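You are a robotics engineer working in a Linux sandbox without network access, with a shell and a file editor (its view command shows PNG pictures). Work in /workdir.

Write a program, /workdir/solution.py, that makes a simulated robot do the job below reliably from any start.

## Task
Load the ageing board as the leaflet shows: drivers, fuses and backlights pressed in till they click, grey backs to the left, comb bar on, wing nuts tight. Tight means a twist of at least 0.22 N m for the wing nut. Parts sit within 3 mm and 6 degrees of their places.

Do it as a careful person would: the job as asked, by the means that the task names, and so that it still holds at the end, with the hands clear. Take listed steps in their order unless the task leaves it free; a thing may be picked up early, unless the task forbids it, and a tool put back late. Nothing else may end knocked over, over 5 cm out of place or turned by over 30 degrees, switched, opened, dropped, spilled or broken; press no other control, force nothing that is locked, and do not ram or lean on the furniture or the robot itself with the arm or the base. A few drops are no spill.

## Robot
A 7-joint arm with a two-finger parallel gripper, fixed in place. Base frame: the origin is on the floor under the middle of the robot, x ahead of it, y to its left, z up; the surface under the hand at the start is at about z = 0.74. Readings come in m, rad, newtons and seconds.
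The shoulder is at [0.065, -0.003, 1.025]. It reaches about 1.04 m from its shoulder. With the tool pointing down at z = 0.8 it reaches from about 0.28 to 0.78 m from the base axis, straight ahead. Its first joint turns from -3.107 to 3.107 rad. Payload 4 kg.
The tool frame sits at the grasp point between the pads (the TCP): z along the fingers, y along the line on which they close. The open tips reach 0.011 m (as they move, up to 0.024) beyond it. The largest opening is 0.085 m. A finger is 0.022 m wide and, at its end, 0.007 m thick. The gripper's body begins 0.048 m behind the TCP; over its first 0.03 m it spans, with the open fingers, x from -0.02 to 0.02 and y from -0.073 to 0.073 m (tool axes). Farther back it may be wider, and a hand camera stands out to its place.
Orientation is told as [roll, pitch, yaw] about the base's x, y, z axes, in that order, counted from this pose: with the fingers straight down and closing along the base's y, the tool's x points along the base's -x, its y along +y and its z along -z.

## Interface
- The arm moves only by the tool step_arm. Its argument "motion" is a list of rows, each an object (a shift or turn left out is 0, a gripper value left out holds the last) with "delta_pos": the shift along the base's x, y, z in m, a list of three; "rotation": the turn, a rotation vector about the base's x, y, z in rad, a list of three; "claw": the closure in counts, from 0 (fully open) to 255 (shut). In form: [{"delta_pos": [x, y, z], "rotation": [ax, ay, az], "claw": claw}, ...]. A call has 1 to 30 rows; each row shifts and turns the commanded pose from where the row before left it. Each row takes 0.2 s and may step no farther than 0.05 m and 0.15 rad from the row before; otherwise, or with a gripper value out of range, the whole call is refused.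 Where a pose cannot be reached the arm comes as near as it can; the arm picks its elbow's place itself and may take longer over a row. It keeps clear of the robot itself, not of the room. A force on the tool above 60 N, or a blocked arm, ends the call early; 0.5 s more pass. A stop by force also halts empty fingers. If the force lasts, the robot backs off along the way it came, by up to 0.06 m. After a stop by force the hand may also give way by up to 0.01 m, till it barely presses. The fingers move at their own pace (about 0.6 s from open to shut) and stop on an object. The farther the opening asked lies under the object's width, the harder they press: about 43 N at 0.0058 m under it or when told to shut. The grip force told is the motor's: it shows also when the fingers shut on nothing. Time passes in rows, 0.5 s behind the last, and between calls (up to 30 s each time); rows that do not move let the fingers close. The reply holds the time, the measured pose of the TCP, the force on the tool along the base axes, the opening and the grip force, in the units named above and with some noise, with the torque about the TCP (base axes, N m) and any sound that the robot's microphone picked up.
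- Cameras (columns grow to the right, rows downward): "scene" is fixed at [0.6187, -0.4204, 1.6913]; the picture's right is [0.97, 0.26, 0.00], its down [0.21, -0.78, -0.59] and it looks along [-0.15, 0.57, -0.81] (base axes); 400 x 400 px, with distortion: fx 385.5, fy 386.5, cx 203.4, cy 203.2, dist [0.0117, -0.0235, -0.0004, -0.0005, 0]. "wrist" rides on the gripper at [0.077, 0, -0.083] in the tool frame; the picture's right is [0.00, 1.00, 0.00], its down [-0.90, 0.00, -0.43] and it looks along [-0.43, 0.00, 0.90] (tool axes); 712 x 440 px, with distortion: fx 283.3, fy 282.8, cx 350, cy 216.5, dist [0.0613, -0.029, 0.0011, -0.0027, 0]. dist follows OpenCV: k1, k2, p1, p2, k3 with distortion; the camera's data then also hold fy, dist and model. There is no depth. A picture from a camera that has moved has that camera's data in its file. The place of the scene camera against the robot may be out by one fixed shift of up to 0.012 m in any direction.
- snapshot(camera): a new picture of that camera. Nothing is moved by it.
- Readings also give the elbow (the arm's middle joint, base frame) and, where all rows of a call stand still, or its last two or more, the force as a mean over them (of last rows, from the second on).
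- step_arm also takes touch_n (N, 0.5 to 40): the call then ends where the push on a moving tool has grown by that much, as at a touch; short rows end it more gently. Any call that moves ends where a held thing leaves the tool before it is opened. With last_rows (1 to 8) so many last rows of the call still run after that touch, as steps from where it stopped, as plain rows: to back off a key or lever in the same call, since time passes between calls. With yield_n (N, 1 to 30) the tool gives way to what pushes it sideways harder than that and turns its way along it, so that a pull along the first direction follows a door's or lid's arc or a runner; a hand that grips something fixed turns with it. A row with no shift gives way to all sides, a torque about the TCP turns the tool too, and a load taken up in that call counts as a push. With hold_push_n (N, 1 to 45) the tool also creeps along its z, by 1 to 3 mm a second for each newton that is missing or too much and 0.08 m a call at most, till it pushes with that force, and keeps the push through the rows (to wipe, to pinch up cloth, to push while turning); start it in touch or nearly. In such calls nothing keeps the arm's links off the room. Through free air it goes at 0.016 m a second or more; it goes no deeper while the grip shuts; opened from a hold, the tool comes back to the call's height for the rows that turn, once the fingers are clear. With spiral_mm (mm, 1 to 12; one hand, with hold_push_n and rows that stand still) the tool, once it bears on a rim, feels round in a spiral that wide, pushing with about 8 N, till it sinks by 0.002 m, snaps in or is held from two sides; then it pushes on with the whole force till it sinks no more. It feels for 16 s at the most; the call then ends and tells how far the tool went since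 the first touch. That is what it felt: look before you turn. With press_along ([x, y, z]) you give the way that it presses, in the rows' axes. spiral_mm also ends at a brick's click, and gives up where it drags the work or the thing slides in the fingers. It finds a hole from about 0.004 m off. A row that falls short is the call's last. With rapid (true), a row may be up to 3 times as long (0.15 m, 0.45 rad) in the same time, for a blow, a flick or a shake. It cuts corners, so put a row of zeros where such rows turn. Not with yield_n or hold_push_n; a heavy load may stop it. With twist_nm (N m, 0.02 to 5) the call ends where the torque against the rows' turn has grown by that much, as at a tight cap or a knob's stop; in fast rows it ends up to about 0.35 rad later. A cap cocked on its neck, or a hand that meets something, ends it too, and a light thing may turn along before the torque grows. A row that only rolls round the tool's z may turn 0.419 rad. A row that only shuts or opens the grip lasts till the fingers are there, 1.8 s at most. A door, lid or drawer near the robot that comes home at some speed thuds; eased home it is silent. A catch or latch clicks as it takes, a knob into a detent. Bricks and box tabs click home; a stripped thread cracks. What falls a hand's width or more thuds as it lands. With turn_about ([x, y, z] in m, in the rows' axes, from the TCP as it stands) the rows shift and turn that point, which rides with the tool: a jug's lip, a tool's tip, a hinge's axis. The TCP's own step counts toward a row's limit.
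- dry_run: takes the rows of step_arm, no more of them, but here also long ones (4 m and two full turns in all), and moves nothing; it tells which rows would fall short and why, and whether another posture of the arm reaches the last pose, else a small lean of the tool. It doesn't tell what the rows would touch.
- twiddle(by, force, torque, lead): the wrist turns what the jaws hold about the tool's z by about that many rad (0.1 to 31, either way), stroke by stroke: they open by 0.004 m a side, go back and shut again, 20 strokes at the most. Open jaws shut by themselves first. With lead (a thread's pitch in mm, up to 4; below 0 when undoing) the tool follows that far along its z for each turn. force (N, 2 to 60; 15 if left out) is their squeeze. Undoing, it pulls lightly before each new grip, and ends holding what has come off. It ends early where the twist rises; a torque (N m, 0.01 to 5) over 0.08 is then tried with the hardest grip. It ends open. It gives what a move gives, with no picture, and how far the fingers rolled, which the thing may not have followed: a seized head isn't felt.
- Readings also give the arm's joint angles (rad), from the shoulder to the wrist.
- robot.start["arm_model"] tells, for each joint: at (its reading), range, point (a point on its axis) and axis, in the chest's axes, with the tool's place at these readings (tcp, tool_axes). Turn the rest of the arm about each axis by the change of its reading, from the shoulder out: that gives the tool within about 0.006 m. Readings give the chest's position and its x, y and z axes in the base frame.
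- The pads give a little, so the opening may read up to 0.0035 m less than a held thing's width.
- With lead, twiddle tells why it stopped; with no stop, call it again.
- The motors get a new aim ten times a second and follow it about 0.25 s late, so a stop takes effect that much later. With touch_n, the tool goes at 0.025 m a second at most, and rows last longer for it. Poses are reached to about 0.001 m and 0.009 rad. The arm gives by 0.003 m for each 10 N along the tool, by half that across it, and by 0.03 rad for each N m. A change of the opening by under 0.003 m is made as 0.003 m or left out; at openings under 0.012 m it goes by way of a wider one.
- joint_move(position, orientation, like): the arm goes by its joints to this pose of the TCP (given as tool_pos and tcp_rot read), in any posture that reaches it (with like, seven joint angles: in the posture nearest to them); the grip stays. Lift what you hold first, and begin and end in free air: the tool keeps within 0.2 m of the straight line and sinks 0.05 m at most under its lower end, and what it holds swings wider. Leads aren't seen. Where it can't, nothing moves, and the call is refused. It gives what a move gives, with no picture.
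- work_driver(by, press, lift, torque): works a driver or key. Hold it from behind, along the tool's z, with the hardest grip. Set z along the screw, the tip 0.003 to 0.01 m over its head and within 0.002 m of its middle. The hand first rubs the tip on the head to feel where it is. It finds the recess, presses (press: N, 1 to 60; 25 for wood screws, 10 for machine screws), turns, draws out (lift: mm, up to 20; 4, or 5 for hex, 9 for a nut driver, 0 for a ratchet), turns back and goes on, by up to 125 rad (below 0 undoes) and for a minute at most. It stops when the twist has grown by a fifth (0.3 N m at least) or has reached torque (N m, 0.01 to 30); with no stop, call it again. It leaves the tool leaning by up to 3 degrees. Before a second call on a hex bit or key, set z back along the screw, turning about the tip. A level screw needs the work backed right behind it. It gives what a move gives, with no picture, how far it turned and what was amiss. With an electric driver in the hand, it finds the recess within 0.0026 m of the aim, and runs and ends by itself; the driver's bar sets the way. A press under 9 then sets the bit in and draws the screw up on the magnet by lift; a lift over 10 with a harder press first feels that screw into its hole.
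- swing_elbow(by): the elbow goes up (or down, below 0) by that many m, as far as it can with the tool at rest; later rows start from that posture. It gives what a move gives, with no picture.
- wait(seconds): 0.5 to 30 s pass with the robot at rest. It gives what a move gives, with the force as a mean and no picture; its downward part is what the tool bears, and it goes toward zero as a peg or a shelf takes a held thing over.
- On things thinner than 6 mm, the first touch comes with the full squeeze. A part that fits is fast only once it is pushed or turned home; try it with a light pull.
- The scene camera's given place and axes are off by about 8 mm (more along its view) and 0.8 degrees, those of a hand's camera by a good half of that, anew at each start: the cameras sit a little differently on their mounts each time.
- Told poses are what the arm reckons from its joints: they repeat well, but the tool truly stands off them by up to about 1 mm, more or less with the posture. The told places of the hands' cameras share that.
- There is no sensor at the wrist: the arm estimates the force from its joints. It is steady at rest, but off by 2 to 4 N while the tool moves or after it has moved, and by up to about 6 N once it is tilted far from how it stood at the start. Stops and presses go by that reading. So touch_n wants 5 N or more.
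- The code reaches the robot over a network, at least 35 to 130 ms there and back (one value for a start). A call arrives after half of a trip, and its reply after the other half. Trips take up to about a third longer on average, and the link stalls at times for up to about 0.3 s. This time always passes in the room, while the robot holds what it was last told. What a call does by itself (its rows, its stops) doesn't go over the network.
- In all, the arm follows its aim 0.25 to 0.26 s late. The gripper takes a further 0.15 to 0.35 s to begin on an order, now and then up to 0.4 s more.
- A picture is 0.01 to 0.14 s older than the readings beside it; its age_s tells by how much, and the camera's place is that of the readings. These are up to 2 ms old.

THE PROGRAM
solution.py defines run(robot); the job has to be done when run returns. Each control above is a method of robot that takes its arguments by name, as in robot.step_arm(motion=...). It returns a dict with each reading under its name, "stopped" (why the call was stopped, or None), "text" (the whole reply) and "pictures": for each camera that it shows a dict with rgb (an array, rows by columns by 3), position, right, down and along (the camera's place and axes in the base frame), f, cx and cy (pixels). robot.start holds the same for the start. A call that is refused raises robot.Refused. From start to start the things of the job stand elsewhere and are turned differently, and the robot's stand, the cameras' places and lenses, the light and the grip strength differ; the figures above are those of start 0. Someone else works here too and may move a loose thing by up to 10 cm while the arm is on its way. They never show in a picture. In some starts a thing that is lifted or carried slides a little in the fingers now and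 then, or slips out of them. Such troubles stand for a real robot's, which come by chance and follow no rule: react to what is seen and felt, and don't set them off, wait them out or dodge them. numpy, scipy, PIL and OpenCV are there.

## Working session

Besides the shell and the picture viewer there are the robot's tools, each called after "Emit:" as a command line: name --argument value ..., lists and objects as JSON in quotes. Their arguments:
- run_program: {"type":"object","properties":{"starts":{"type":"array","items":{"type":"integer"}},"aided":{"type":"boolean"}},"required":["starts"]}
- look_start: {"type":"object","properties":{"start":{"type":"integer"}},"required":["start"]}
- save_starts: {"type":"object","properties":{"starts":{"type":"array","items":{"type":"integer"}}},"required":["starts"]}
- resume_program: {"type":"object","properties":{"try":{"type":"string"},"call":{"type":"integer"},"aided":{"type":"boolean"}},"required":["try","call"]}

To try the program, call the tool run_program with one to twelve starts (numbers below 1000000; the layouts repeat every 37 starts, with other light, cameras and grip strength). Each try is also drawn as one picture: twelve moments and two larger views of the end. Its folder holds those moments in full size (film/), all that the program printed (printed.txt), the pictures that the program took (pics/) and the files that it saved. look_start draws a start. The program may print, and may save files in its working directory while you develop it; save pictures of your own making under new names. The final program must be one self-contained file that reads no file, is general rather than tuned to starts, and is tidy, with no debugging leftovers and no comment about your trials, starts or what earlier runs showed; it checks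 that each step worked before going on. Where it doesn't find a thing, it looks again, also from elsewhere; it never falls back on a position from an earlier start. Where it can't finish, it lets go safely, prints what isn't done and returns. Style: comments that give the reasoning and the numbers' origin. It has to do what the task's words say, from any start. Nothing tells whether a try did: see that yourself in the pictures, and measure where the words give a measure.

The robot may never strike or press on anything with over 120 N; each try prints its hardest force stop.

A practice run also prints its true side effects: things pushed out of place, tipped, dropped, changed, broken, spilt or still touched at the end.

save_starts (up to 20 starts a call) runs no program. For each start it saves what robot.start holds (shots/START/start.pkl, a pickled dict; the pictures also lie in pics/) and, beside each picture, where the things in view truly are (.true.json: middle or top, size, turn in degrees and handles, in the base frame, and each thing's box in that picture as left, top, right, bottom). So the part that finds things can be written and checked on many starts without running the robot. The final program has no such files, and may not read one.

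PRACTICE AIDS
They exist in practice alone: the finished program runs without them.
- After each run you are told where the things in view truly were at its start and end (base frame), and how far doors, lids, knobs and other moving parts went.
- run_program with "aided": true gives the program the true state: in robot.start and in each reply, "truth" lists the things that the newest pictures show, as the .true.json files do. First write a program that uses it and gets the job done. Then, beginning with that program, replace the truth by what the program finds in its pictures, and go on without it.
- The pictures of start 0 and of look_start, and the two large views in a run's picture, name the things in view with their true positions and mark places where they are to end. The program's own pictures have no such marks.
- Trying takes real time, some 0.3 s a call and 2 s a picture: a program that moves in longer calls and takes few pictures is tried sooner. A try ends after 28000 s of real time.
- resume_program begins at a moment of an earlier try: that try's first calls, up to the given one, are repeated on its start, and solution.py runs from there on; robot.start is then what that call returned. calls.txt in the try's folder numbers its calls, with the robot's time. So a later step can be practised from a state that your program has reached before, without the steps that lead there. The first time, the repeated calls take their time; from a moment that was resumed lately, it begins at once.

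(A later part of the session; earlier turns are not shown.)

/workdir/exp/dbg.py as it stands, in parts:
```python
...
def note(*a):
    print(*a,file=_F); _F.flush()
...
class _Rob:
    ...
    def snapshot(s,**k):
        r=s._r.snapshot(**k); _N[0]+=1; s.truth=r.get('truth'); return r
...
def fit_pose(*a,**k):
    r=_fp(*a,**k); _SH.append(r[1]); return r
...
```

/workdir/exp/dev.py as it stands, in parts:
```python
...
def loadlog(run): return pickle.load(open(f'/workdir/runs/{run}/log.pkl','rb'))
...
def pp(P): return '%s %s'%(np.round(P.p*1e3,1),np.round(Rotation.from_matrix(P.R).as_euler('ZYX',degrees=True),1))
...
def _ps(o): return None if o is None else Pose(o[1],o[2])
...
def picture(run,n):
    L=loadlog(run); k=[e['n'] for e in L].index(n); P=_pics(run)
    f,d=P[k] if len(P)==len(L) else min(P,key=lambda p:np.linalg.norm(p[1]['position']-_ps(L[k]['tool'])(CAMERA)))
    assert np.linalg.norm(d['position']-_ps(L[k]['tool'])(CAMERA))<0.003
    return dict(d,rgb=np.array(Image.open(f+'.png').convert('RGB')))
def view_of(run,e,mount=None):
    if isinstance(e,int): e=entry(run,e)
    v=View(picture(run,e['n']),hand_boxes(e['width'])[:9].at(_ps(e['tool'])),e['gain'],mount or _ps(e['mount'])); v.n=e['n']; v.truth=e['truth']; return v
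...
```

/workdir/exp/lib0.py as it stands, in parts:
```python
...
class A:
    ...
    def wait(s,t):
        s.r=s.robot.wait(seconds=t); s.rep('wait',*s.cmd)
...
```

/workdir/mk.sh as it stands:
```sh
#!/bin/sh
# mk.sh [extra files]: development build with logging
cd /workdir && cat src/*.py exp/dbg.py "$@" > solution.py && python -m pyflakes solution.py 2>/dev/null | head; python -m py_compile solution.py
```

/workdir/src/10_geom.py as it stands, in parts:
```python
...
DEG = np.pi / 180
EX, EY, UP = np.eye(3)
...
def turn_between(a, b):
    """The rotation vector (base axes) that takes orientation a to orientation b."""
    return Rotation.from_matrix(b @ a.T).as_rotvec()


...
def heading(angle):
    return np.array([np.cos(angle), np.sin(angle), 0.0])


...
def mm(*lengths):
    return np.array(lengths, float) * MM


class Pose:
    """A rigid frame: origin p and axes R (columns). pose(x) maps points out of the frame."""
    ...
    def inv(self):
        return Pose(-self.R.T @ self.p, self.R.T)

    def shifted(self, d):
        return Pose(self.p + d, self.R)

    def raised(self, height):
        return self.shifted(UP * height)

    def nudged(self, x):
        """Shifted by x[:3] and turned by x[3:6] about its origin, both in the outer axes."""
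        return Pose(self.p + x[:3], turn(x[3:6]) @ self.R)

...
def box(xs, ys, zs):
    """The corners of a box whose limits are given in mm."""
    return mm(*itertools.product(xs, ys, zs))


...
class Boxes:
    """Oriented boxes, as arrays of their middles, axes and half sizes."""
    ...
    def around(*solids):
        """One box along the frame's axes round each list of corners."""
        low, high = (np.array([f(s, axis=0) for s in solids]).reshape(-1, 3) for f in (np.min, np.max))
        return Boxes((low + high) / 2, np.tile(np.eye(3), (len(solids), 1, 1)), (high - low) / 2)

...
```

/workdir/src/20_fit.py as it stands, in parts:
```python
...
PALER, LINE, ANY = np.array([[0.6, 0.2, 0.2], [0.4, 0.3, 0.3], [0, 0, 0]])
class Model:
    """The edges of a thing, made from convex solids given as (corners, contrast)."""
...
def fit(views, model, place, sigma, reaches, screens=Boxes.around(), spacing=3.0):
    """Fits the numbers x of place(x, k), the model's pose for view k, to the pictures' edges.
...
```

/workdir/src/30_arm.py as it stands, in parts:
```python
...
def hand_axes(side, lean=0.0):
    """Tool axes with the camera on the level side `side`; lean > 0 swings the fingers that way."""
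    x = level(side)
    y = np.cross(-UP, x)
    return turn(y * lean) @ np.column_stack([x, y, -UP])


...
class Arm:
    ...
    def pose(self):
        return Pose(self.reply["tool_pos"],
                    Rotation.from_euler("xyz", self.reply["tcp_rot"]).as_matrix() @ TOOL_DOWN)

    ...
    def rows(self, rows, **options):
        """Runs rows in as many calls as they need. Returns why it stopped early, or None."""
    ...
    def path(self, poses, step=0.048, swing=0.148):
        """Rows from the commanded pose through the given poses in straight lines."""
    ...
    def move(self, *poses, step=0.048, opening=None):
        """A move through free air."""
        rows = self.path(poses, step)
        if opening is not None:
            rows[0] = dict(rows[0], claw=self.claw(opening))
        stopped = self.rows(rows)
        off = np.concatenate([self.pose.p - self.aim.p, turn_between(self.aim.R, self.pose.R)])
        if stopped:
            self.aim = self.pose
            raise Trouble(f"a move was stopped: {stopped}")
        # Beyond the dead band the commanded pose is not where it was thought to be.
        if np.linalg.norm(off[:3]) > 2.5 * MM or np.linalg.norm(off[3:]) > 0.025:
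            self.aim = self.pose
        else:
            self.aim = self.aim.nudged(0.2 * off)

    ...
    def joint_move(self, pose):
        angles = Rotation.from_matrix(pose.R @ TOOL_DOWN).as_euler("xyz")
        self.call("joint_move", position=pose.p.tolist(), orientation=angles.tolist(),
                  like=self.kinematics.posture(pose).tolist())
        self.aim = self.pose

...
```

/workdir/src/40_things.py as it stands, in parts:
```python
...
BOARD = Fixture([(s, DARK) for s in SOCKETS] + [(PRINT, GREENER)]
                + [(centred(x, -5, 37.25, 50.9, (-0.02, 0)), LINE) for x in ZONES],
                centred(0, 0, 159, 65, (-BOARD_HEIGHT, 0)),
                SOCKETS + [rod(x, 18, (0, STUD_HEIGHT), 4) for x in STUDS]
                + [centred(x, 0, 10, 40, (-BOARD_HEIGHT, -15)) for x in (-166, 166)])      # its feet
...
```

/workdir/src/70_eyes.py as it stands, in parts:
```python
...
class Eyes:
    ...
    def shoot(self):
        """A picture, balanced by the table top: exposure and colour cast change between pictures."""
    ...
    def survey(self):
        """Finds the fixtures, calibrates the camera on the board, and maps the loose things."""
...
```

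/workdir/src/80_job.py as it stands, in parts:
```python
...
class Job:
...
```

View /workdir/v/a.png

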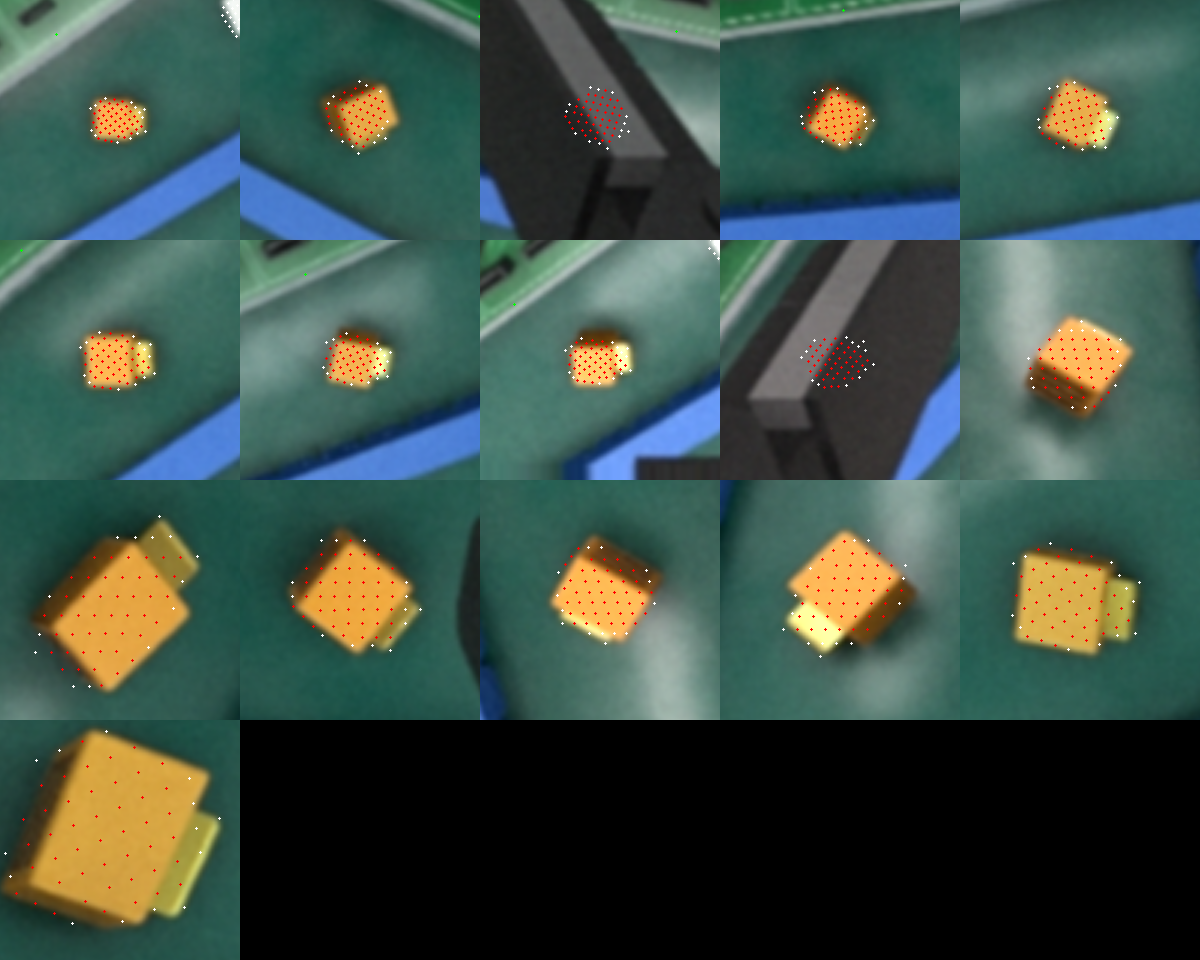

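```bash
cd /workdir && cat > exp/t11.py <<'E'
exec(open('/workdir/exp/dev.py').read())
RUNS=['012_start0','013_start2']+['014_start%d'%s for s in (1,3,4,5,7,9,22)]
def survey_views(run):
    L=loadlog(run); return [view_of(run,e,Pose()) for e in L if np.allclose(e['mount'][1],0)], [e for e in L if not np.allclose(e['mount'][1],0)][0]
def cal(views,board,sz):
    def place(x,k): return views[k].pose@(views[k].told@Pose().nudged(x[:6])).inv()@board.nudged(x[6:])
    x,share=fit(views,BOARD.model,place,[*mm(6,6,6),.01,.01,.01,*mm(10,10,sz),.002,.002,.03],(12,10,8,6,4,3,2,2),spacing=6)
    return Pose().nudged(x[:6]),board.nudged(x[6:]),share
if __name__=='__main__':
  for run in RUNS:
    views,e=survey_views(run); board=_ps(e['fix'][0]); board=board.raised(.7614-board.p[2])
    m,b,sh=cal(views,board,0.02); m0=_ps(e['mount'])
    print(run,len(views),'free',pp(m0),'fixed',pp(m),pp(b),'%.2f'%sh)
    L=loadlog(run)
    for mt in (m0,m):
      out=[]
      for s in (-1,1):
        mod=Model([(box((10.99,11),(s*43.9,s*49.9),(-26.2,11.3)),PALER)])
        vs=[]
        for v,en in list(zip(views,L))[1:12:2]:
            v.pose=v.told@mt; v.hand=Boxes.around(); v.tool=_ps(en['tool']); vs.append(v)
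        x,sh=fit(vs,mod,lambda x,k:vs[k].tool.shifted(vs[k].tool.R@x),mm(3,3,3),(8,5,3,2))
        out.append((x*1e3).round(2)); out.append(round(sh,2))
      print('     ',out, np.mean([en['width'] for en in L[1:12]]).round(4))
E
python exp/t11.py
```

```text
012_start0 14 free [ 0.2 -0.7 -3.9] [-0.  -0.1  0.3] fixed [ 0.2 -0.7 -4. ] [-0.  -0.1  0.3] [523.2 241.2 761.4] [-45.   -0.1   0. ] 0.86
      [array([-6.02, -4.3 ,  5.88]), np.float64(0.64), array([-5.81,  3.81,  5.47]), np.float64(0.67)] 0.0853
      [array([-5.99, -4.31,  5.74]), np.float64(0.64), array([-5.82,  3.83,  5.42]), np.float64(0.67)] 0.0853
013_start2 14 free [ 1.6 -2.1  6.4] [-0.1  0.6 -0.4] fixed [ 2.  -2.1  4. ] [-0.2  0.5 -0.4] [490.9 -49.3 761.4] [-90.1  -0.3   0. ] 0.69
      [array([-7.49, -6.33,  6.99]), np.float64(0.81), array([-6.52,  3.81,  6.44]), np.float64(0.75)] 0.0851
      [array([-7.15, -6.46,  5.15]), np.float64(0.86), array([-5.62,  4.2 ,  4.44]), np.float64(0.72)] 0.0851
014_start1 14 free [-0.1 -0.1 -0.5] [ 0.  -0.  -0.2] fixed [-0.1 -0.1 -0.6] [ 0.  -0.  -0.2] [452.7 311.5 761.4] [-44.9   0.1  -0.1] 0.85
      [array([-6.4 , -3.95,  5.37]), np.float64(0.76), array([-7.09,  5.49,  6.17]), np.float64(0.78)] 0.0851
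      [array([-6.62, -4.1 ,  5.56]), np.float64(0.78), array([-7.11,  5.5 ,  6.19]), np.float64(0.78)] 0.0851
014_start3 13 free [-1.4 -2.4 -8.4] [ 0.1  0.1 -0.8] fixed [-1.4 -2.4 -8.4] [ 0.1  0.1 -0.8] [522.8 240.1 761.4] [-45.    0.   -0.1] 0.86
      [array([-7.81, -4.62,  6.47]), np.float64(0.81), array([-7.72,  5.31,  6.36]), np.float64(0.8)] 0.0853
      [array([-7.82, -4.62,  6.51]), np.float64(0.81), array([-7.77,  5.33,  6.44]), np.float64(0.79)] 0.0853
014_start4 14 free [-0.2  0.7 -4.8] [-0.3  0.2 -0.1] fixed [-0.2  0.7 -4.7] [-0.3  0.2 -0.1] [452.2 311.4 761.4] [-44.9   0.   -0.1] 0.87
      [array([-7.52, -5.1 ,  6.87]), np.float64(0.82), array([-7.31,  5.14,  6.71]), np.float64(0.9)] 0.0853
      [array([-7.6 , -5.13,  7.06]), np.float64(0.83), array([-7.34,  5.12,  6.84]), np.float64(0.9)] 0.0853
014_start5 14 free [-4.1 -5.4 -1.5] [-0.  -0.1  0.2] fixed [-4.1 -5.6 -2.2] [-0.  -0.1  0.2] [488.  276.  761.4] [-45.1  -0.   -0.1] 0.74
      [array([-6.78, -4.08,  5.76]), np.float64(0.76), array([-6.18,  4.88,  5.22]), np.float64(0.72)] 0.0853
      [array([-6.48, -4.11,  5.2 ]), np.float64(0.75), array([-5.84,  4.94,  4.59]), np.float64(0.72)] 0.0853
014_start7 14 free [ 2.6  1.  -0.3] [-0.1  0.2  0. ] fixed [ 2.6  1.  -0.4] [-0.1  0.2  0. ] [558.8 205.1 761.4] [-45.  -0.  -0.] 0.87
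      [array([-6.  , -4.55,  5.46]), np.float64(0.56), array([-6.55,  4.63,  5.77]), np.float64(0.62)] 0.0851
      [array([-6.04, -4.59,  5.45]), np.float64(0.56), array([-6.62,  4.7 ,  5.79]), np.float64(0.62)] 0.0851
014_start9 14 free [ 1.7 -3.6 -2.1] [0.1 0.1 0.3] fixed [ 1.7 -3.6 -2.1] [0.1 0.1 0.3] [558.8 205.2 761.4] [-45.  -0.  -0.] 0.87
      [array([-8.7 , -5.8 ,  6.95]), np.float64(0.73), array([-7.6 ,  4.96,  6.03]), np.float64(0.77)] 0.0853
      [array([-8.7 , -5.81,  6.92]), np.float64(0.73), array([-7.6 ,  4.96,  6.  ]), np.float64(0.77)] 0.0853
014_start22 14 free [ 0.8  3.9 -2.1] [ 0.2  0.3 -0. ] fixed [ 0.7  3.9 -2.3] [ 0.2  0.3 -0. ] [ 489.7 -150.1  761.4] [-90.   -0.1  -0.1] 0.85
      [array([-6.74, -4.42,  6.14]), np.float64(0.81), array([-6.58,  4.95,  5.95]), np.float64(0.82)] 0.0851
      [array([-6.85, -4.56,  6.09]), np.float64(0.82), array([-6.51,  4.94,  5.72]), np.float64(0.83)] 0.0851
```

```bash
cd /workdir && cat > exp/t12.py <<'E'
__name__='x'
exec(open('/workdir/exp/t11.py').read())
for run in ('013_start2','014_start5','014_start9'):
    views,e=survey_views(run); board=_ps(e['fix'][0]); board=board.raised(.7614-board.p[2])
    m,b,sh=cal(views,board,0.02)
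    print(run,views[0].f,views[0].c)
    for v,en in zip(views,loadlog(run)):
        v.pose=v.told@m
        p,s=fit_pose([v],BOARD.model,b,(3,3,3),(.5,.5,.5),(5,3,2,2))
        _,s0=fit_pose([v],BOARD.model,b,(.01,.01,.01),(.001,)*3,(2,))
        print('  ',v.n,'%.2f %.2f'%(s0,s),((p.p-b.p)*1e3).round(1),(turn_between(b.R,p.R)/DEG).round(2),np.round(en['q'],1), picture(run,v.n).get('age_s'))
E
python exp/t12.py
```

```text
013_start2 [283.3 282.8] [350.  216.5]
   3 0.82 0.84 [ 0.2  0.5 -1.7] [-0.18 -0.08  0.15] [ 0.1  0.1 -0.1  1.4  0.   1.4 -0. ] 0.088
   5 0.80 0.82 [-0.2  0.1 -0.6] [0.1  0.29 0.07] [ 0.4 -0.1 -0.3  2.  -0.   1.  -0.1] 0.09
   7 0.86 0.86 [-0.3 -0.3 -0.2] [-0.11  0.1   0.11] [ 0.3  0.3 -0.1  1.5  0.1  1.1 -0.1] 0.105
   9 0.85 0.85 [-0.  -0.4  0.3] [0.22 0.01 0.15] [-0.   0.2  0.   1.7 -0.   1.1  0. ] 0.093
   11 0.74 0.76 [ 0.4  0.5 -0.6] [ 0.27 -0.02  0.08] [-0.1 -0.4  0.1  2.1  0.   1.1  0. ] 0.108
   13 0.78 0.85 [ 0.4 -0.7 -0.4] [0.36 0.37 0.12] [-0.3 -0.2  0.4  2.   0.   1.1  0.1] 0.098
   15 0.80 0.89 [-0.4 -1.1  0.6] [0.49 0.09 0.13] [-0.2  0.3  0.3  1.4 -0.2  1.1  0.2] 0.109
   17 0.82 0.95 [-1.1 -1.1  0. ] [ 0.13 -0.05  0.03] [-0.5  0.6  0.4  1.  -0.3  1.3  0.2] 0.088
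   19 0.59 0.79 [-0.1 -1.  -0. ] [0.42 0.18 0.15] [-0.6  0.2  0.5  1.6 -0.2  1.1  0.3] 0.089
   21 0.66 0.86 [ 0.3  0.2 -1.2] [0.86 0.38 0.09] [ 1.1  1.   0.9  1.5  0.   1.2 -2. ] 0.107
   23 0.58 0.60 [ 0.1 -0.6  0.4] [-0.44  0.39 -0.  ] [ 0.2  0.5  0.5  1.8 -0.5  1.1 -1. ] 0.115
   27 0.51 0.85 [ 0.1 -2.1  1.4] [ 0.11  0.29 -0.08] [-0.   0.2  0.2  2.4 -0.4  0.2  0.6] 0.112
   29 0.79 0.83 [-0.3  0.3  0.2] [0.32 0.09 0.09] [0.  0.4 0.  1.8 0.2 0.9 1.4] 0.117
   32 0.57 0.87 [ 0.3 -1.9  0.8] [ 0.05 -0.07 -0.12] [-0.9  0.9 -0.2  1.3 -0.4  1.5  2.4] 0.104
014_start5 [283.3 282.8] [350.  216.5]
   3 0.83 0.85 [-0.4  0.  -1.4] [ 0.16  0.05 -0.01] [ 0.3  0.   0.1  1.4  0.   1.4 -0. ] 0.083
   5 0.78 0.79 [ 0.8  0.2 -0.7] [-0.25  0.16  0.1 ] [ 0.7 -0.1 -0.6  1.9 -0.   1.  -0.1] 0.094
   7 0.78 0.82 [ 0.  -0.9 -1.9] [-0.29 -0.21  0.12] [ 0.7  0.4 -0.5  1.4  0.2  1.1 -0.3] 0.084
   9 0.82 0.84 [-0.1 -0.3 -1.4] [0.24 0.04 0.05] [ 0.4  0.3 -0.3  1.5  0.2  1.1 -0.2] 0.088
   11 0.75 0.74 [ 0.4  1.  -1.6] [-0.17 -0.03  0.09] [ 0.2 -0.2 -0.3  2.  -0.   1.1 -0. ] 0.092
   13 0.80 0.82 [ 0.   0.4 -0.8] [-0.01  0.39  0.15] [ 0.   0.1 -0.1  1.8  0.   1.  -0. ] 0.094
   15 0.88 0.89 [-0.7  0.5 -1.1] [0.36 0.33 0.11] [ 0.2  0.6 -0.1  1.1  0.1  1.2 -0.1] 0.097
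   17 0.89 0.89 [-0.2  0.4  0.1] [0.02 0.02 0.05] [ 0.   0.6 -0.1  1.2  0.   1.  -0. ] 0.113
   19 0.81 0.81 [ 0.   1.1 -1.2] [-0.07  0.1   0.1 ] [-0.2  0.4  0.   1.3 -0.   1.1  0. ] 0.094
   21 0.80 0.83 [-0.2  0.1 -0.2] [ 0.11  0.2  -0.14] [ 1.5  0.9  0.4  1.5  0.4  1.2 -2.2] 0.097
   23 0.77 0.83 [ 0.5 -0.2 -0.3] [-0.04  0.22  0.1 ] [ 0.5  0.6  0.   1.5 -0.2  1.1 -1.2] 0.102
   25 0.80 0.83 [ 0.1 -0.5  0.4] [0.01 0.23 0.03] [ 0.1  0.4 -0.4  2.2  0.2  0.3  0.1] 0.087
   27 0.61 0.81 [-0.2  1.   0.4] [-0.03  0.1   0.13] [ 0.2  0.7 -0.7  1.5  0.7  1.2  1.2] 0.095
   29 0.45 0.86 [-0.9 -0.8 -0.2] [-0.32 -0.01  0.14] [-0.3  1.3 -1.   0.8  0.2  1.7  2. ] 0.084
014_start9 [283.3 282.8] [350.  216.5]
   3 0.90 0.90 [-0.1  0.  -0.9] [ 0.14  0.02 -0.02] [ 0.4  0.   0.2  1.4  0.   1.4 -0. ] 0.032
   5 0.82 0.83 [-0.1  0.1  0.1] [-0.07  0.05  0.01] [ 0.7 -0.2 -0.3  2.  -0.   1.1 -0.1] 0.039
   7 0.86 0.86 [ 0.1 -0.3 -0.7] [-0.11 -0.21  0.07] [ 0.7  0.3 -0.3  1.5  0.1  1.1 -0.2] 0.041
   9 0.87 0.87 [ 0.   0.1 -0.4] [ 0.01 -0.01  0.04] [ 0.4  0.4 -0.1  1.4  0.1  1.1 -0.1] 0.034
   11 0.81 0.82 [ 0.2  0.3 -0.6] [ 0.03 -0.04  0.01] [ 0.2 -0.1 -0.1  1.9  0.   1.  -0. ] 0.044
   13 0.87 0.86 [-0.1  0.1 -0.3] [0.04 0.15 0.03] [ 0.   0.2  0.1  1.6 -0.   1.1  0. ] 0.052
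   15 0.92 0.93 [ 0.1  0.3 -0.3] [ 0.18  0.1  -0.09] [ 0.2  0.7  0.1  0.8 -0.1  1.4  0. ] 0.04
   17 0.89 0.90 [0.5 0.2 1.2] [ 0.13  0.15 -0.09] [ 0.   0.8  0.1  0.8 -0.1  1.1  0. ] 0.049
   19 0.86 0.87 [ 0.2 -0.4  0.3] [ 0.06  0.12 -0.  ] [-0.2  0.6  0.2  1.  -0.1  1.3  0.1] 0.051
   21 0.87 0.87 [-0.   0.2  0.1] [0.15 0.03 0.04] [ 1.5  0.9  0.8  1.6  0.2  1.  -1.9] 0.047
   23 0.86 0.86 [ 0. -0.  0.] [ 0.11 -0.04  0.02] [ 0.5  0.7  0.3  1.3 -0.3  1.2 -0.9] 0.025
   25 0.87 0.87 [ 0.1 -0.2  0.2] [-0.06  0.07  0.03] [-0.   0.4 -0.3  2.  -0.1  0.4  0.6] 0.028
   27 0.86 0.86 [0.  0.1 0.2] [ 0.03  0.03 -0.03] [ 0.2  0.7 -0.5  1.4  0.5  1.1  1.5] 0.024
   29 0.88 0.88 [-0.2 -0.  -0. ] [-0.02  0.03 -0.02] [-0.2  1.1 -0.7  0.9  0.2  1.5  2.1] 0.032
```

```bash
cd /workdir && cat > exp/t13.py <<'E'
exec(open('/workdir/exp/dev.py').read())
for run in ('013_start2','014_start5','014_start9'):
    L=loadlog(run); ds=[]
    for e in L[:16]:
        v=view_of(run,e,Pose()); t=_ps(e['tool']); ds.append(t.inv()@v.told)
    p=np.array([d.p for d in ds]); m=np.median(p,0)
    print(run,(m*1e3).round(1),np.linalg.norm((p-m)*1e3,axis=1).round(2))
    print('   ',np.array([np.linalg.norm(turn_between(ds[0].R,d.R))/DEG for d in ds]).round(2))
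E
python exp/t13.py; sed -n 1,45p runs/013_start2/log.txt | cut -c1-150; sed -n 1,12p runs/013_start2/calls.txt
```

```text
013_start2 [ 76.4  -0.2 -82.5] [0.19 0.35 0.55 0.17 0.35 0.49 0.29 0.35 0.16 0.38 1.25 0.49 0.3  0.27 0.25 0.2 ]
    [0.   0.11 0.1  0.06 0.07 0.05 0.1  0.06 0.14 0.15 0.25 0.05 0.12 0.07 0.18 0.07]
014_start5 [ 76.3  -0.1 -82.6] [0.31 0.53 0.49 0.39 0.68 0.22 0.51 0.2  0.48 0.55 0.54 1.13 0.6  0.56 0.29 0.41]
    [0.   0.13 0.15 0.14 0.07 0.09 0.16 0.15 0.2  0.24 0.14 0.25 0.14 0.22 0.15 0.11]
014_start9 [ 76.4  -0.2 -82.5] [0.61 0.36 0.63 1.27 0.56 0.13 0.8  0.29 0.58 0.33 0.32 0.22 0.53 0.67 0.59 0.33]
    [0.   0.06 0.09 0.14 0.12 0.04 0.07 0.09 0.11 0.08 0.12 0.04 0.09 0.2  0.24 0.1 ]
    #1 2 t=1 p=[ 416.1  197.5 1140.4] e=[ 0.  -0.4  0.4] er=[-0.  -0.1  0.1] F=[-0.4 -0.8  0.2] Tz=0.03 w=85.1 
    #2 joint_move t=9 p=[ 463.1   83.9 1190.5] e=[  47.  -113.9   50.4] er=[  22.1    2.7 -168. ] F=[-0.6  0.4  0.4] Tz=-0.01 w=85.1 
    #3 picture
    #4 9 t=12 p=[ 307.   212.8 1061.5] e=[-0.4  0.3 -0.3] er=[-0.4 -0.4 -0.1] F=[ 0.3 -0.6  1.8] Tz=0.11 w=85.1 
    #5 picture
    #6 8 t=14 p=[ 517.4  180.2 1061.2] e=[-0.1 -0.5 -0.8] er=[-0.3  0.3  0.3] F=[-2.1  0.   1.1] Tz=-0.01 w=85.1 
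    #7 picture
    #8 8 t=17 p=[ 512.8  -35.9 1062. ] e=[ 0.5  1.2 -0.3] er=[ 0.1 -0.   0.1] F=[-1.4  0.7  0.4] Tz=0.02 w=85.1 
    #9 picture
    #10 8 t=20 p=[ 292.3  -32.1 1061.6] e=[-0.3  1.  -0.5] er=[ 0.1 -0.1 -0. ] F=[ 0.9 -1.   1.7] Tz=0.08 w=85.1 
    #11 picture
    #12 7 t=22 p=[ 306.1 -215.7 1062. ] e=[ 0.3  0.2 -0.3] er=[0.1 0.3 0.1] F=[-0.7  1.4  1.2] Tz=0.01 w=85.1 
    #13 picture
    #14 9 t=25 p=[ 537.1 -231.9 1062.5] e=[-0.6 -0.5 -0.1] er=[-0.3 -0.2 -0.3] F=[-1.4  1.   1.2] Tz=-0.08 w=85.1 
    #15 picture
    #16 7 t=28 p=[ 546.9 -413.9 1062.2] e=[ 0.2  0.7 -0.6] er=[0.1 0.1 0.2] F=[-1.4 -0.6  0.3] Tz=0.08 w=85.1 
    #17 picture
    #18 9 t=31 p=[ 321.3 -399.9 1062.2] e=[ 0.9 -0.3 -0.4] er=[-0.1 -0.1  0.2] F=[-0.5 -0.2  1.5] Tz=-0.07 w=85.1 
    #19 picture
    #20 28 t=38 p=[492.8  98.7 868.6] e=[ 0.2 -1.2 -0.6] er=[-0.1 -0.1  0.1] F=[-1.   0.5  1.3] Tz=0.04 w=85.1 
    #21 picture
    #22 9 t=41 p=[492.2 -38.1 913.7] e=[ 0.2 -0.  -0.2] er=[ 0.  -0.  -0.1] F=[ 0.  -1.2 -0.1] Tz=-0.01 w=85.1 
    #23 picture
    #24 1 t=42 p=[492.2 -38.5 940.1] e=[ 0.1 -0.4  0.1] er=[-0.1  0.  -0.2] F=[-0.3 -0.4 -0.1] Tz=-0.04 w=85.1 
    #25 14 t=45 p=[414.2 -43.  940.4] e=[-0.2 -0.8  0.4] er=[-0.2  0.   0.2] F=[-0.3 -1.3  0.3] Tz=0.14 w=85.1 
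    #26 2 t=46 p=[415.  -42.8 877.9] e=[ 0.6 -0.6 -0.1] er=[-0.2  0.1 -0. ] F=[-1.9 -1.1  1.7] Tz=0.16 w=85.1 
    #27 picture
    #28 14 t=50 p=[490.9 -47.  914. ] e=[-1.1 -0.1  0.1] er=[ 0.   0.1 -0.1] F=[-0.4 -1.1  0.3] Tz=-0.05 w=85.1 
    #29 picture
    #30 9 t=54 p=[ 491.3 -183.9  890.6] e=[-0.2  1.   0.6] er=[-0.  -0.2 -0.1] F=[-0.2 -0.9  1.4] Tz=0.02 w=85.1 
    #31 1 t=55 p=[ 491.9 -184.2  869.3] e=[0.4 0.7 0.1] er=[ 0.1 -0.1 -0.1] F=[-1.2 -1.1  2.1] Tz=-0.03 w=85.1 
    #32 picture
CAL mount [ 1.6 -2.1  6.4] [-0.1  0.6 -0.4] board [490.9 -50.2 758.9] [-90.2  -0.1   0. ] (0.4s)
SURVEY ['[306.1 -12.4 -17.5] [-0.   0.1 -0. ]', '[-321.1  -20.8  -15.9] [-0.   0.2 -0. ]', '[-36.5 144.1 -21.1] [-3.5  0.1 -0. ]'] specks 1050 cards [
== fuse of the white zone
  plan fuse w=5 open=15 pick yaw -56 lean 0 -> HOME yaw 89 lean -0 at [453.   9. 762.] tilt 0 hand [ 0.  -0.  34.4] (0.1s)
    #33 2 t=58 p=[ 490.7 -184.7  936.5] e=[-0.8  0.1 -0.9] er=[-0.  -0.2 -0. ] F=[-0.6 -0.9 -0.2] Tz=0.0 w=85.1 
    #34 27 t=64 p=[ 446.  -300.7  937.3] e=[-0.1  0.5 -0.1] er=[ 0.1 -0.2  0.1] F=[-0.8 -2.5 -0.3] Tz=-0.04 w=14.8 
    #35 3 t=66 p=[ 445.7 -301.2  815.2] e=[-0.4  0.   0.6] er=[ 0.1 -0.1  0.3] F=[-0.1 -0.6  0.4] Tz=-0.05 w=14.8 
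    #36 picture
  refit #36 fuse share 0.88 moved [-1.2 -0.7  0. ] rot [ 1.  -2.7  2.1] TRUTH purple fu d=[0.2 1.9 1.8] tilt 8/3 yaw -90.0 (0.0s)
    #37 1 t=67 p=[ 444.1 -302.5  805.4] e=[ 0.4 -0.2  0.8] er=[-0.3  0.1  0.2] F=[-1.  -1.1 -0.6] Tz=0.04 w=14.8 
    #38 7{'touch_n': 12} t=69 p=[ 443.7 -303.   779.5] e=[-0.1 -0.6 -0.1] er=[ 0.1 -0.1  0.1] F=[-0.9 -0.6  1.6] Tz=0.05 w=14.8 
    #39 2 t=71 p=[ 443.9 -303.   779.9] e=[ 0.1 -0.6  0.3] er=[-0.  -0.2  0.1] F=[-0.77 -0.56  1.87] Tz=0.01 w=5.3 
    #40 4 t=72 p=[ 443.6 -302.6  819.9] e=[-0.2 -0.2  0.3] er=[ 0.1 -0.2  0.1] F=[ 0.3 -1.6 -2.1] Tz=-0.14 w=5.3 
1 1.0 s step_arm
2 8.8 s joint_move
3 8.9 s snapshot
4 11.7 s step_arm
5 11.8 s snapshot
6 14.2 s step_arm
7 14.2 s snapshot
8 17.2 s step_arm
9 17.3 s snapshot
10 19.7 s step_arm
11 19.8 s snapshot
12 21.8 s step_arm
```

```bash
cd /workdir && cat > exp/x3.py <<'E'
def _work(self):
    arm=self.arm; self.undone=[]
    arm.joint_move(Pose([0.5,0,1.1],hand_axes(EX)))
    rng=np.random.default_rng(0)
    for k in range(8):
        g=Pose([0.5,0,1.1]+rng.uniform(-1,1,3)*(0.1 if k<3 else 0.0),hand_axes(heading(rng.uniform(-1,1)),rng.uniform(-.2,.5))) if k<4 else arm.aim.shifted(rng.uniform(-1,1,3)*[.002,.002,.012])
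        arm.rows(arm.path([g])+[arm.STILL]*(3 if k%2 else 0))
        t0=arm.reply['time_s']
        for i in range(3):
            r=arm.robot.snapshot(camera='wrist') if i<2 else arm.robot.wait(seconds=1)
            if k==0 and i==0: note(list(r.keys()))
            arm.reply=r
            note('       +%.2f'%(r['time_s']-t0),((arm.pose.p-arm.aim.p)*1e3).round(1),(turn_between(arm.aim.R,arm.pose.R)/DEG).round(2))
Job.work=_work
Job.finish=lambda s:None
E
./mk.sh exp/x3.py
```

```text
(no output)
```

Emit:
run_program --starts '[2]'

```text
start 2: the program ran to its end; ended at 10 s after 3 calls; force stops 0; side effects: none; picture: runs/015_start2/film.png
truly, at the start (base frame, m): blue comb bar middle [0.328, -0.122, 0.747], turned 92.0 degrees; silver spacer tube middle [0.552, -0.315, 0.785], turned -90.0 degrees; silver spacer tube middle [0.552, -0.395, 0.785], turned -90.0 degrees; white plug-in backlight middle [0.47, 0.271, 0.786], turned -90.0 degrees; white plug-in backlight middle [0.545, 0.334, 0.786], turned -90.0 degrees; white plug-in backlight middle [0.395, 0.204, 0.786], turned -90.0 degrees; green plug-in backlight middle [0.395, 0.334, 0.786], turned -90.0 degrees; green plug-in backlight middle [0.545, 0.204, 0.786], turned -90.0 degrees; green plug-in backlight middle [0.47, 0.336, 0.786], turned -90.0 degrees; orange plug-in backlight middle [0.545, 0.269, 0.786], turned -90.0 degrees; orange plug-in backlight middle [0.47, 0.204, 0.786], turned -90.0 degrees; orange plug-in backlight middle [0.395, 0.269, 0.786], turned -90.0 degrees; green driver block middle [0.726, -0.416, 0.747], turned -96.0 degrees; orange driver block middle [0.317, -0.383, 0.747], turned 127.0 degrees; white driver block middle [0.406, -0.193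, 0.747], turned -127.0 degrees; purple fuse middle [0.445, -0.3, 0.757], turned -90.0 degrees
truly, at the end (base frame, m): blue comb bar middle [0.328, -0.122, 0.747], turned 92.0 degrees; silver spacer tube middle [0.552, -0.315, 0.785], turned -90.0 degrees; silver spacer tube middle [0.552, -0.395, 0.785], turned -90.0 degrees; white plug-in backlight middle [0.47, 0.271, 0.786], turned -90.0 degrees; white plug-in backlight middle [0.545, 0.334, 0.786], turned -90.0 degrees; white plug-in backlight middle [0.395, 0.204, 0.786], turned -90.0 degrees; green plug-in backlight middle [0.395, 0.334, 0.786], turned -90.0 degrees; green plug-in backlight middle [0.545, 0.204, 0.786], turned -90.0 degrees; green plug-in backlight middle [0.47, 0.336, 0.786], turned -90.0 degrees; orange plug-in backlight middle [0.545, 0.269, 0.786], turned -90.0 degrees; orange plug-in backlight middle [0.47, 0.204, 0.786], turned -90.0 degrees; orange plug-in backlight middle [0.395, 0.269, 0.786], turned -90.0 degrees; green driver block middle [0.726, -0.416, 0.747], turned -96.0 degrees; orange driver block middle [0.317, -0.383, 0.747], turned 127.0 degrees; white driver block middle [0.406, -0.193, 0.747], turned -127.0 degrees; purple fuse middle [0.445, -0.3, 0.757], turned -90.0 degrees
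Traceback (most recent call last):
  File "solution.py", line 1648, in run
    try: _run(robot)
         ~~~~^^^^^^^
  File "solution.py", line 1565, in run
    step()
    ~~~~^^
  File "solution.py", line 1665, in _work
    note('       +%.2f'%(r['time_s']-t0),((arm.pose.p-arm.aim.p)*1e3).round(1),(turn_between(arm.aim.R,arm.pose.R)/DEG).round(2))
                         ~^^^^^^^^^^
KeyError: 'time_s'
```

```bash
cd /workdir && cut -c1-200 runs/015_start2/log.txt | sed 's/ F=.*//'
```

```text
    #1 joint_move t=8 p=[ 499.7   -0.2 1100.2] e=[  83.6 -198.1   35.9] er=[  -0.1    0.7 -179.7]
    #2 7 t=10 p=[ 527.9  -45.6 1008.4] e=[0.5 0.4 0.2] er=[-0.2  0.2 -0. ]
['stopped', 'text', 'taken', 'pictures']
Traceback (most recent call last):
  File "solution.py", line 1648, in run
    try: _run(robot)
         ~~~~^^^^^^^
  File "solution.py", line 1565, in run
    step()
    ~~~~^^
  File "solution.py", line 1665, in _work
    note('       +%.2f'%(r['time_s']-t0),((arm.pose.p-arm.aim.p)*1e3).round(1),(turn_between(arm.aim.R,arm.pose.R)/DEG).round(2))
                         ~^^^^^^^^^^
KeyError: 'time_s'

END cpu 0
```

```bash
cd /workdir && cat > exp/x3.py <<'E'
def _work(self):
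    arm=self.arm; self.undone=[]
    def cam(r):
        p=r['pictures']['wrist']; return Pose(p['position'],np.column_stack([p['right'],p['down'],p['along']]))
    seat=arm.pose.inv()@cam(arm.robot.start)
    arm.joint_move(Pose([0.5,0,1.1],hand_axes(EX)))
    rng=np.random.default_rng(0)
    def show(tag,p): note('      ',tag,((p.p-arm.aim.p)*1e3).round(1),(turn_between(arm.aim.R,p.R)/DEG).round(2))
    for k in range(8):
        g=Pose([0.5,0,1.1]+rng.uniform(-1,1,3)*(0.1 if k<3 else 0.0),hand_axes(heading(rng.uniform(-1,1)),rng.uniform(-.2,.5))) if k<4 else arm.aim.shifted(rng.uniform(-1,1,3)*[.002,.002,.012])
        arm.rows(arm.path([g])+[arm.STILL]*(3 if k%2 else 0))
        for i in range(2): show('snap',cam(arm.robot.snapshot(camera='wrist'))@seat.inv())
        for i in range(3):
            arm.reply=arm.robot.wait(seconds=0.5); show('wait',arm.pose)
Job.work=_work
Job.finish=lambda s:None
E
./mk.sh exp/x3.py
```

```text
(no output)
```

Emit:
run_program --starts '[2]'

```text
start 2: the program ran to its end; ended at 48 s after 49 calls; force stops 0; side effects: none; picture: runs/016_start2/film.png
truly, at the start (base frame, m): blue comb bar middle [0.328, -0.122, 0.747], turned 92.0 degrees; silver spacer tube middle [0.552, -0.315, 0.785], turned -90.0 degrees; silver spacer tube middle [0.552, -0.395, 0.785], turned -90.0 degrees; white plug-in backlight middle [0.47, 0.271, 0.786], turned -90.0 degrees; white plug-in backlight middle [0.545, 0.334, 0.786], turned -90.0 degrees; white plug-in backlight middle [0.395, 0.204, 0.786], turned -90.0 degrees; green plug-in backlight middle [0.395, 0.334, 0.786], turned -90.0 degrees; green plug-in backlight middle [0.545, 0.204, 0.786], turned -90.0 degrees; green plug-in backlight middle [0.47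, 0.336, 0.786], turned -90.0 degrees; orange plug-in backlight middle [0.545, 0.269, 0.786], turned -90.0 degrees; orange plug-in backlight middle [0.47, 0.204, 0.786], turned -90.0 degrees; orange plug-in backlight middle [0.395, 0.269, 0.786], turned -90.0 degrees; green driver block middle [0.726, -0.416, 0.747], turned -96.0 degrees; orange driver block middle [0.317, -0.383, 0.747], turned 127.0 degrees; white driver block middle [0.406, -0.193, 0.747], turned -127.0 degrees; purple fuse middle [0.445, -0.3, 0.757], turned -90.0 degrees
truly, at the end (base frame, m): blue comb bar middle [0.328, -0.122, 0.747], turned 92.0 degrees; silver spacer tube middle [0.552, -0.315, 0.785], turned -90.0 degrees; silver spacer tube middle [0.552, -0.395, 0.785], turned -90.0 degrees; white plug-in backlight middle [0.47, 0.271, 0.786], turned -90.0 degrees; white plug-in backlight middle [0.545, 0.334, 0.786], turned -90.0 degrees; white plug-in backlight middle [0.395, 0.204, 0.786], turned -90.0 degrees; green plug-in backlight middle [0.395, 0.334, 0.786], turned -90.0 degrees; green plug-in backlight middle [0.545, 0.204, 0.786], turned -90.0 degrees; green plug-in backlight middle [0.47, 0.336, 0.786], turned -90.0 degrees; orange plug-in backlight middle [0.545, 0.269, 0.786], turned -90.0 degrees; orange plug-in backlight middle [0.47, 0.204, 0.786], turned -90.0 degrees; orange plug-in backlight middle [0.395, 0.269, 0.786], turned -90.0 degrees; green driver block middle [0.726, -0.416, 0.747], turned -96.0 degrees; orange driver block middle [0.317, -0.383, 0.747], turned 127.0 degrees; white driver block middle [0.406, -0.193, 0.747], turned -127.0 degrees; purple fuse middle [0.445, -0.3, 0.757], turned -90.0 degrees
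The board is loaded.
```

```bash
cd /workdir && cut -c1-200 runs/016_start2/log.txt | sed 's/ F=.*//; s/ p=\[[^]]*\]//; s/  */ /g' | paste - - - - - -
```

```text
 #1 joint_move t=8 e=[ 83.6 -198.1 35.9] er=[ -0.1 0.7 -179.7]	 #2 7 t=10 e=[ 0.2 0.7 -0.3] er=[-0.2 0.1 0.1]	 snap [0.2 1.7 0.1] [-0.05 0.09 0.07]	 snap [0.2 1.6 0.1] [-0.08 0.08 0.09]	 wait [0.3 0.6 0.4] [-0.34 0.02 0.11]	 wait [0.2 0.6 0.3] [-0.34 0.02 0.11]
 wait [0.3 0.6 0.3] [-0.34 0.02 0.11]	 #5 11 t=16 e=[ 0.8 0.3 -0.4] er=[-0.2 -0.2 0. ]	 snap [ 0.2 1. -0.1] [-0.01 0.07 0.02]	 snap [ 0.2 1. -0.1] [-0.01 0.06 0.01]	 wait [ 0.7 0.3 -0.2] [-0.19 -0.16 0.03]	 wait [ 0.7 0.3 -0.3] [-0.19 -0.16 0.03]
 wait [ 0.7 0.3 -0.3] [-0.19 -0.16 0.03]	 #8 7 t=21 e=[0.3 0.3 1.1] er=[-0.2 0.1 0.2]	 snap [0.3 0.8 0.8] [-0.05 0.2 0.16]	 snap [0.3 0.9 0.4] [-0.04 0.19 0.16]	 wait [0.4 0.4 0.1] [-0.19 0.13 0.17]	 wait [0.5 0.4 0. ] [-0.19 0.13 0.17]
 wait [0.5 0.4 0. ] [-0.19 0.13 0.17]	 #11 7 t=27 e=[0.1 0.3 0.6] er=[-0.2 -0. 0.3]	 snap [-0.1 0.7 0.8] [-0.1 0.16 0.26]	 snap [-0.1 0.7 0.7] [-0.11 0.16 0.26]	 wait [0.1 0.3 0.5] [-0.2 -0.05 0.33]	 wait [0.1 0.3 0.5] [-0.2 -0.05 0.33]
 wait [0.1 0.3 0.5] [-0.2 -0.05 0.33]	 #14 1 t=31 e=[0.5 0. 0.2] er=[-0.2 -0. 0.3]	 snap [0.1 0.5 0.3] [-0.1 0.15 0.23]	 snap [0.1 0.6 0.3] [-0.11 0.15 0.24]	 wait [ 0.7 0.2 -0.1] [-0.2 -0.05 0.33]	 wait [ 0.7 0.2 -0.1] [-0.2 -0.05 0.33]
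 wait [ 0.7 0.2 -0.1] [-0.2 -0.05 0.33]	 #17 4 t=36 e=[0.7 0.3 0.8] er=[-0.2 -0. 0.3]	 snap [0.5 1. 0.8] [-0.12 0.15 0.24]	 snap [0.5 1. 0.8] [-0.12 0.15 0.24]	 wait [0.8 0.3 0.8] [-0.2 -0.05 0.33]	 wait [0.7 0.3 0.8] [-0.2 -0.05 0.33]
 wait [0.7 0.3 0.8] [-0.2 -0.05 0.33]	 #20 1 t=40 e=[ 0.3 0.9 -0.1] er=[-0.3 -0. 0.3]	 snap [0. 1.5 0.1] [-0.11 0.2 0.24]	 snap [0. 1.5 0. ] [-0.11 0.19 0.25]	 wait [0.3 0.7 0. ] [-0.2 -0.05 0.33]	 wait [ 0.3 0.7 -0.1] [-0.2 -0.05 0.33]
 wait [ 0.3 0.7 -0.1] [-0.2 -0.05 0.33]	 #23 4 t=45 e=[ 0.3 0.2 -0.1] er=[-0.2 -0. 0.3]	 snap [0.1 0.6 0.4] [-0.12 0.18 0.24]	 snap [0.1 0.6 0.5] [-0.12 0.17 0.24]	 wait [ 0.3 0.2 -0.1] [-0.2 -0.05 0.33]	 wait [ 0.3 0.2 -0.1] [-0.2 -0.05 0.33]
 wait [ 0.3 0.2 -0.1] [-0.2 -0.05 0.33]	END cpu 0				
```

```bash
cd /workdir && python - <<'E'
import re
s=open('src/30_arm.py').read()
s=s.replace('''        rows = self.path(poses, step)
        if opening''','''        rows = self.path(poses, step) + [self.STILL] * 3       # the arm takes a second to settle
        if opening''')
open('src/30_arm.py','w').write(s)
E
cat > exp/x2.py <<'E'
def _work(self):
    self.eyes.survey(); self.undone=[]
    self.eyes.shoot()
Job.work=_work
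Job.finish=lambda s:None
E
./mk.sh exp/x2.py
```

```text
(no output)
```

Emit:
run_program --starts '[2]'

```text
start 2: the program ran to its end; ended at 62 s after 34 calls; force stops 0; side effects: none; picture: runs/017_start2/film.png
truly, at the start (base frame, m): blue comb bar middle [0.328, -0.122, 0.747], turned 92.0 degrees; silver spacer tube middle [0.552, -0.315, 0.785], turned -90.0 degrees; silver spacer tube middle [0.552, -0.395, 0.785], turned -90.0 degrees; white plug-in backlight middle [0.47, 0.271, 0.786], turned -90.0 degrees; white plug-in backlight middle [0.545, 0.334, 0.786], turned -90.0 degrees; white plug-in backlight middle [0.395, 0.204, 0.786], turned -90.0 degrees; green plug-in backlight middle [0.395, 0.334, 0.786], turned -90.0 degrees; green plug-in backlight middle [0.545, 0.204, 0.786], turned -90.0 degrees; green plug-in backlight middle [0.47, 0.336, 0.786], turned -90.0 degrees; orange plug-in backlight middle [0.545, 0.269, 0.786], turned -90.0 degrees; orange plug-in backlight middle [0.47, 0.204, 0.786], turned -90.0 degrees; orange plug-in backlight middle [0.395, 0.269, 0.786], turned -90.0 degrees; green driver block middle [0.726, -0.416, 0.747], turned -96.0 degrees; orange driver block middle [0.317, -0.383, 0.747], turned 127.0 degrees; white driver block middle [0.406, -0.193, 0.747], turned -127.0 degrees; purple fuse middle [0.445, -0.3, 0.757], turned -90.0 degrees
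truly, at the end (base frame, m): blue comb bar middle [0.328, -0.122, 0.747], turned 92.0 degrees; silver spacer tube middle [0.552, -0.315, 0.785], turned -90.0 degrees; silver spacer tube middle [0.552, -0.395, 0.785], turned -90.0 degrees; white plug-in backlight middle [0.545, 0.334, 0.786], turned -90.0 degrees; white plug-in backlight middle [0.395, 0.204, 0.786], turned -90.0 degrees; green plug-in backlight middle [0.545, 0.204, 0.786], turned -90.0 degrees; orange plug-in backlight middle [0.47, 0.204, 0.786], turned -90.0 degrees; green driver block middle [0.726, -0.416, 0.747], turned -96.0 degrees; orange driver block middle [0.317, -0.383, 0.747], turned 127.0 degrees; white driver block middle [0.406, -0.193, 0.747], turned -127.0 degrees; purple fuse middle [0.445, -0.41, 0.757], turned -90.0 degrees; wing nut middle [0.398, -0.334, 0.754], turned -95.0 degrees; wing nut middle [0.311, -0.457, 0.748], turned -29.0 degrees; ageing leaflet middle [0.73, -0.021, 0.873], turned -94.0 degrees
The board is loaded.
```

```bash
cd /workdir && grep CAL runs/017_start2/log.txt; sed -i "s/('013_start2','014_start5','014_start9')/sys.argv[1:]/" exp/t12.py; python exp/t12.py 017_start2
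```

```text
CAL mount [ 1.8 -1.4  5.9] [-0.1  0.6 -0.3] board [491.1 -50.3 759.8] [-90.2   0.1   0.1] (0.3s)
017_start2 [283.3 282.8] [350.  216.5]
   3 0.81 0.84 [ 0.1  0.6 -1.5] [-0.47 -0.07  0.12] [ 0.1  0.1 -0.1  1.4  0.   1.4 -0. ] 0.095
   5 0.80 0.83 [-0.5  0.9  0.2] [-0.21  0.2   0.06] [ 0.4 -0.1 -0.3  2.  -0.   1.  -0.1] 0.108
   7 0.83 0.84 [-0.8  0.2 -0. ] [-0.44  0.05  0.05] [ 0.3  0.3 -0.1  1.5  0.1  1.1 -0.1] 0.094
   9 0.86 0.85 [-0.1  0.4 -0.1] [-0.09 -0.01  0.05] [-0.   0.2  0.1  1.7 -0.   1.1  0. ] 0.103
   11 0.78 0.77 [ 0.5  0.5 -0.2] [-0.08 -0.1   0.11] [-0.1 -0.4  0.1  2.1  0.   1.1  0. ] 0.112
   13 0.83 0.85 [ 0.4  0.1 -0.8] [-0.02  0.33  0.11] [-0.3 -0.2  0.4  2.   0.1  1.1  0.1] 0.109
   15 0.87 0.88 [-0.5 -0.3 -0.6] [0.06 0.12 0.07] [-0.2  0.3  0.3  1.4 -0.2  1.1  0.2] 0.104
   17 0.86 0.94 [-0.6 -0.4 -0.5] [-0.02 -0.1  -0.05] [-0.5  0.6  0.4  1.  -0.3  1.3  0.2] 0.114
   19 0.65 0.80 [-0.3  0.1 -1.6] [0.04 0.22 0.14] [-0.6  0.2  0.5  1.6 -0.2  1.1  0.3] 0.109
   22 0.49 0.86 [-0.2  1.  -0.5] [ 0.25  0.34 -0.06] [ 1.1  1.   0.9  1.5  0.   1.2 -2. ] 0.095
   24 0.69 0.84 [ 0.4 -0.8  0.7] [0.13 0.34 0.12] [ 0.2  0.5  0.5  1.8 -0.5  1.1 -1. ] 0.11
   28 0.55 0.85 [-0.1 -1.2  1.4] [-0.32  0.28 -0.08] [-0.   0.2  0.2  2.4 -0.4  0.2  0.6] 0.115
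   30 0.78 0.83 [-0.   0.6  0. ] [0.11 0.08 0.11] [0.1 0.4 0.1 1.8 0.2 0.9 1.5] 0.114
   33 0.72 0.87 [ 0.3 -1.   0.7] [-0.07 -0.16 -0.2 ] [-0.9  1.  -0.2  1.3 -0.4  1.5  2.4] 0.095
```

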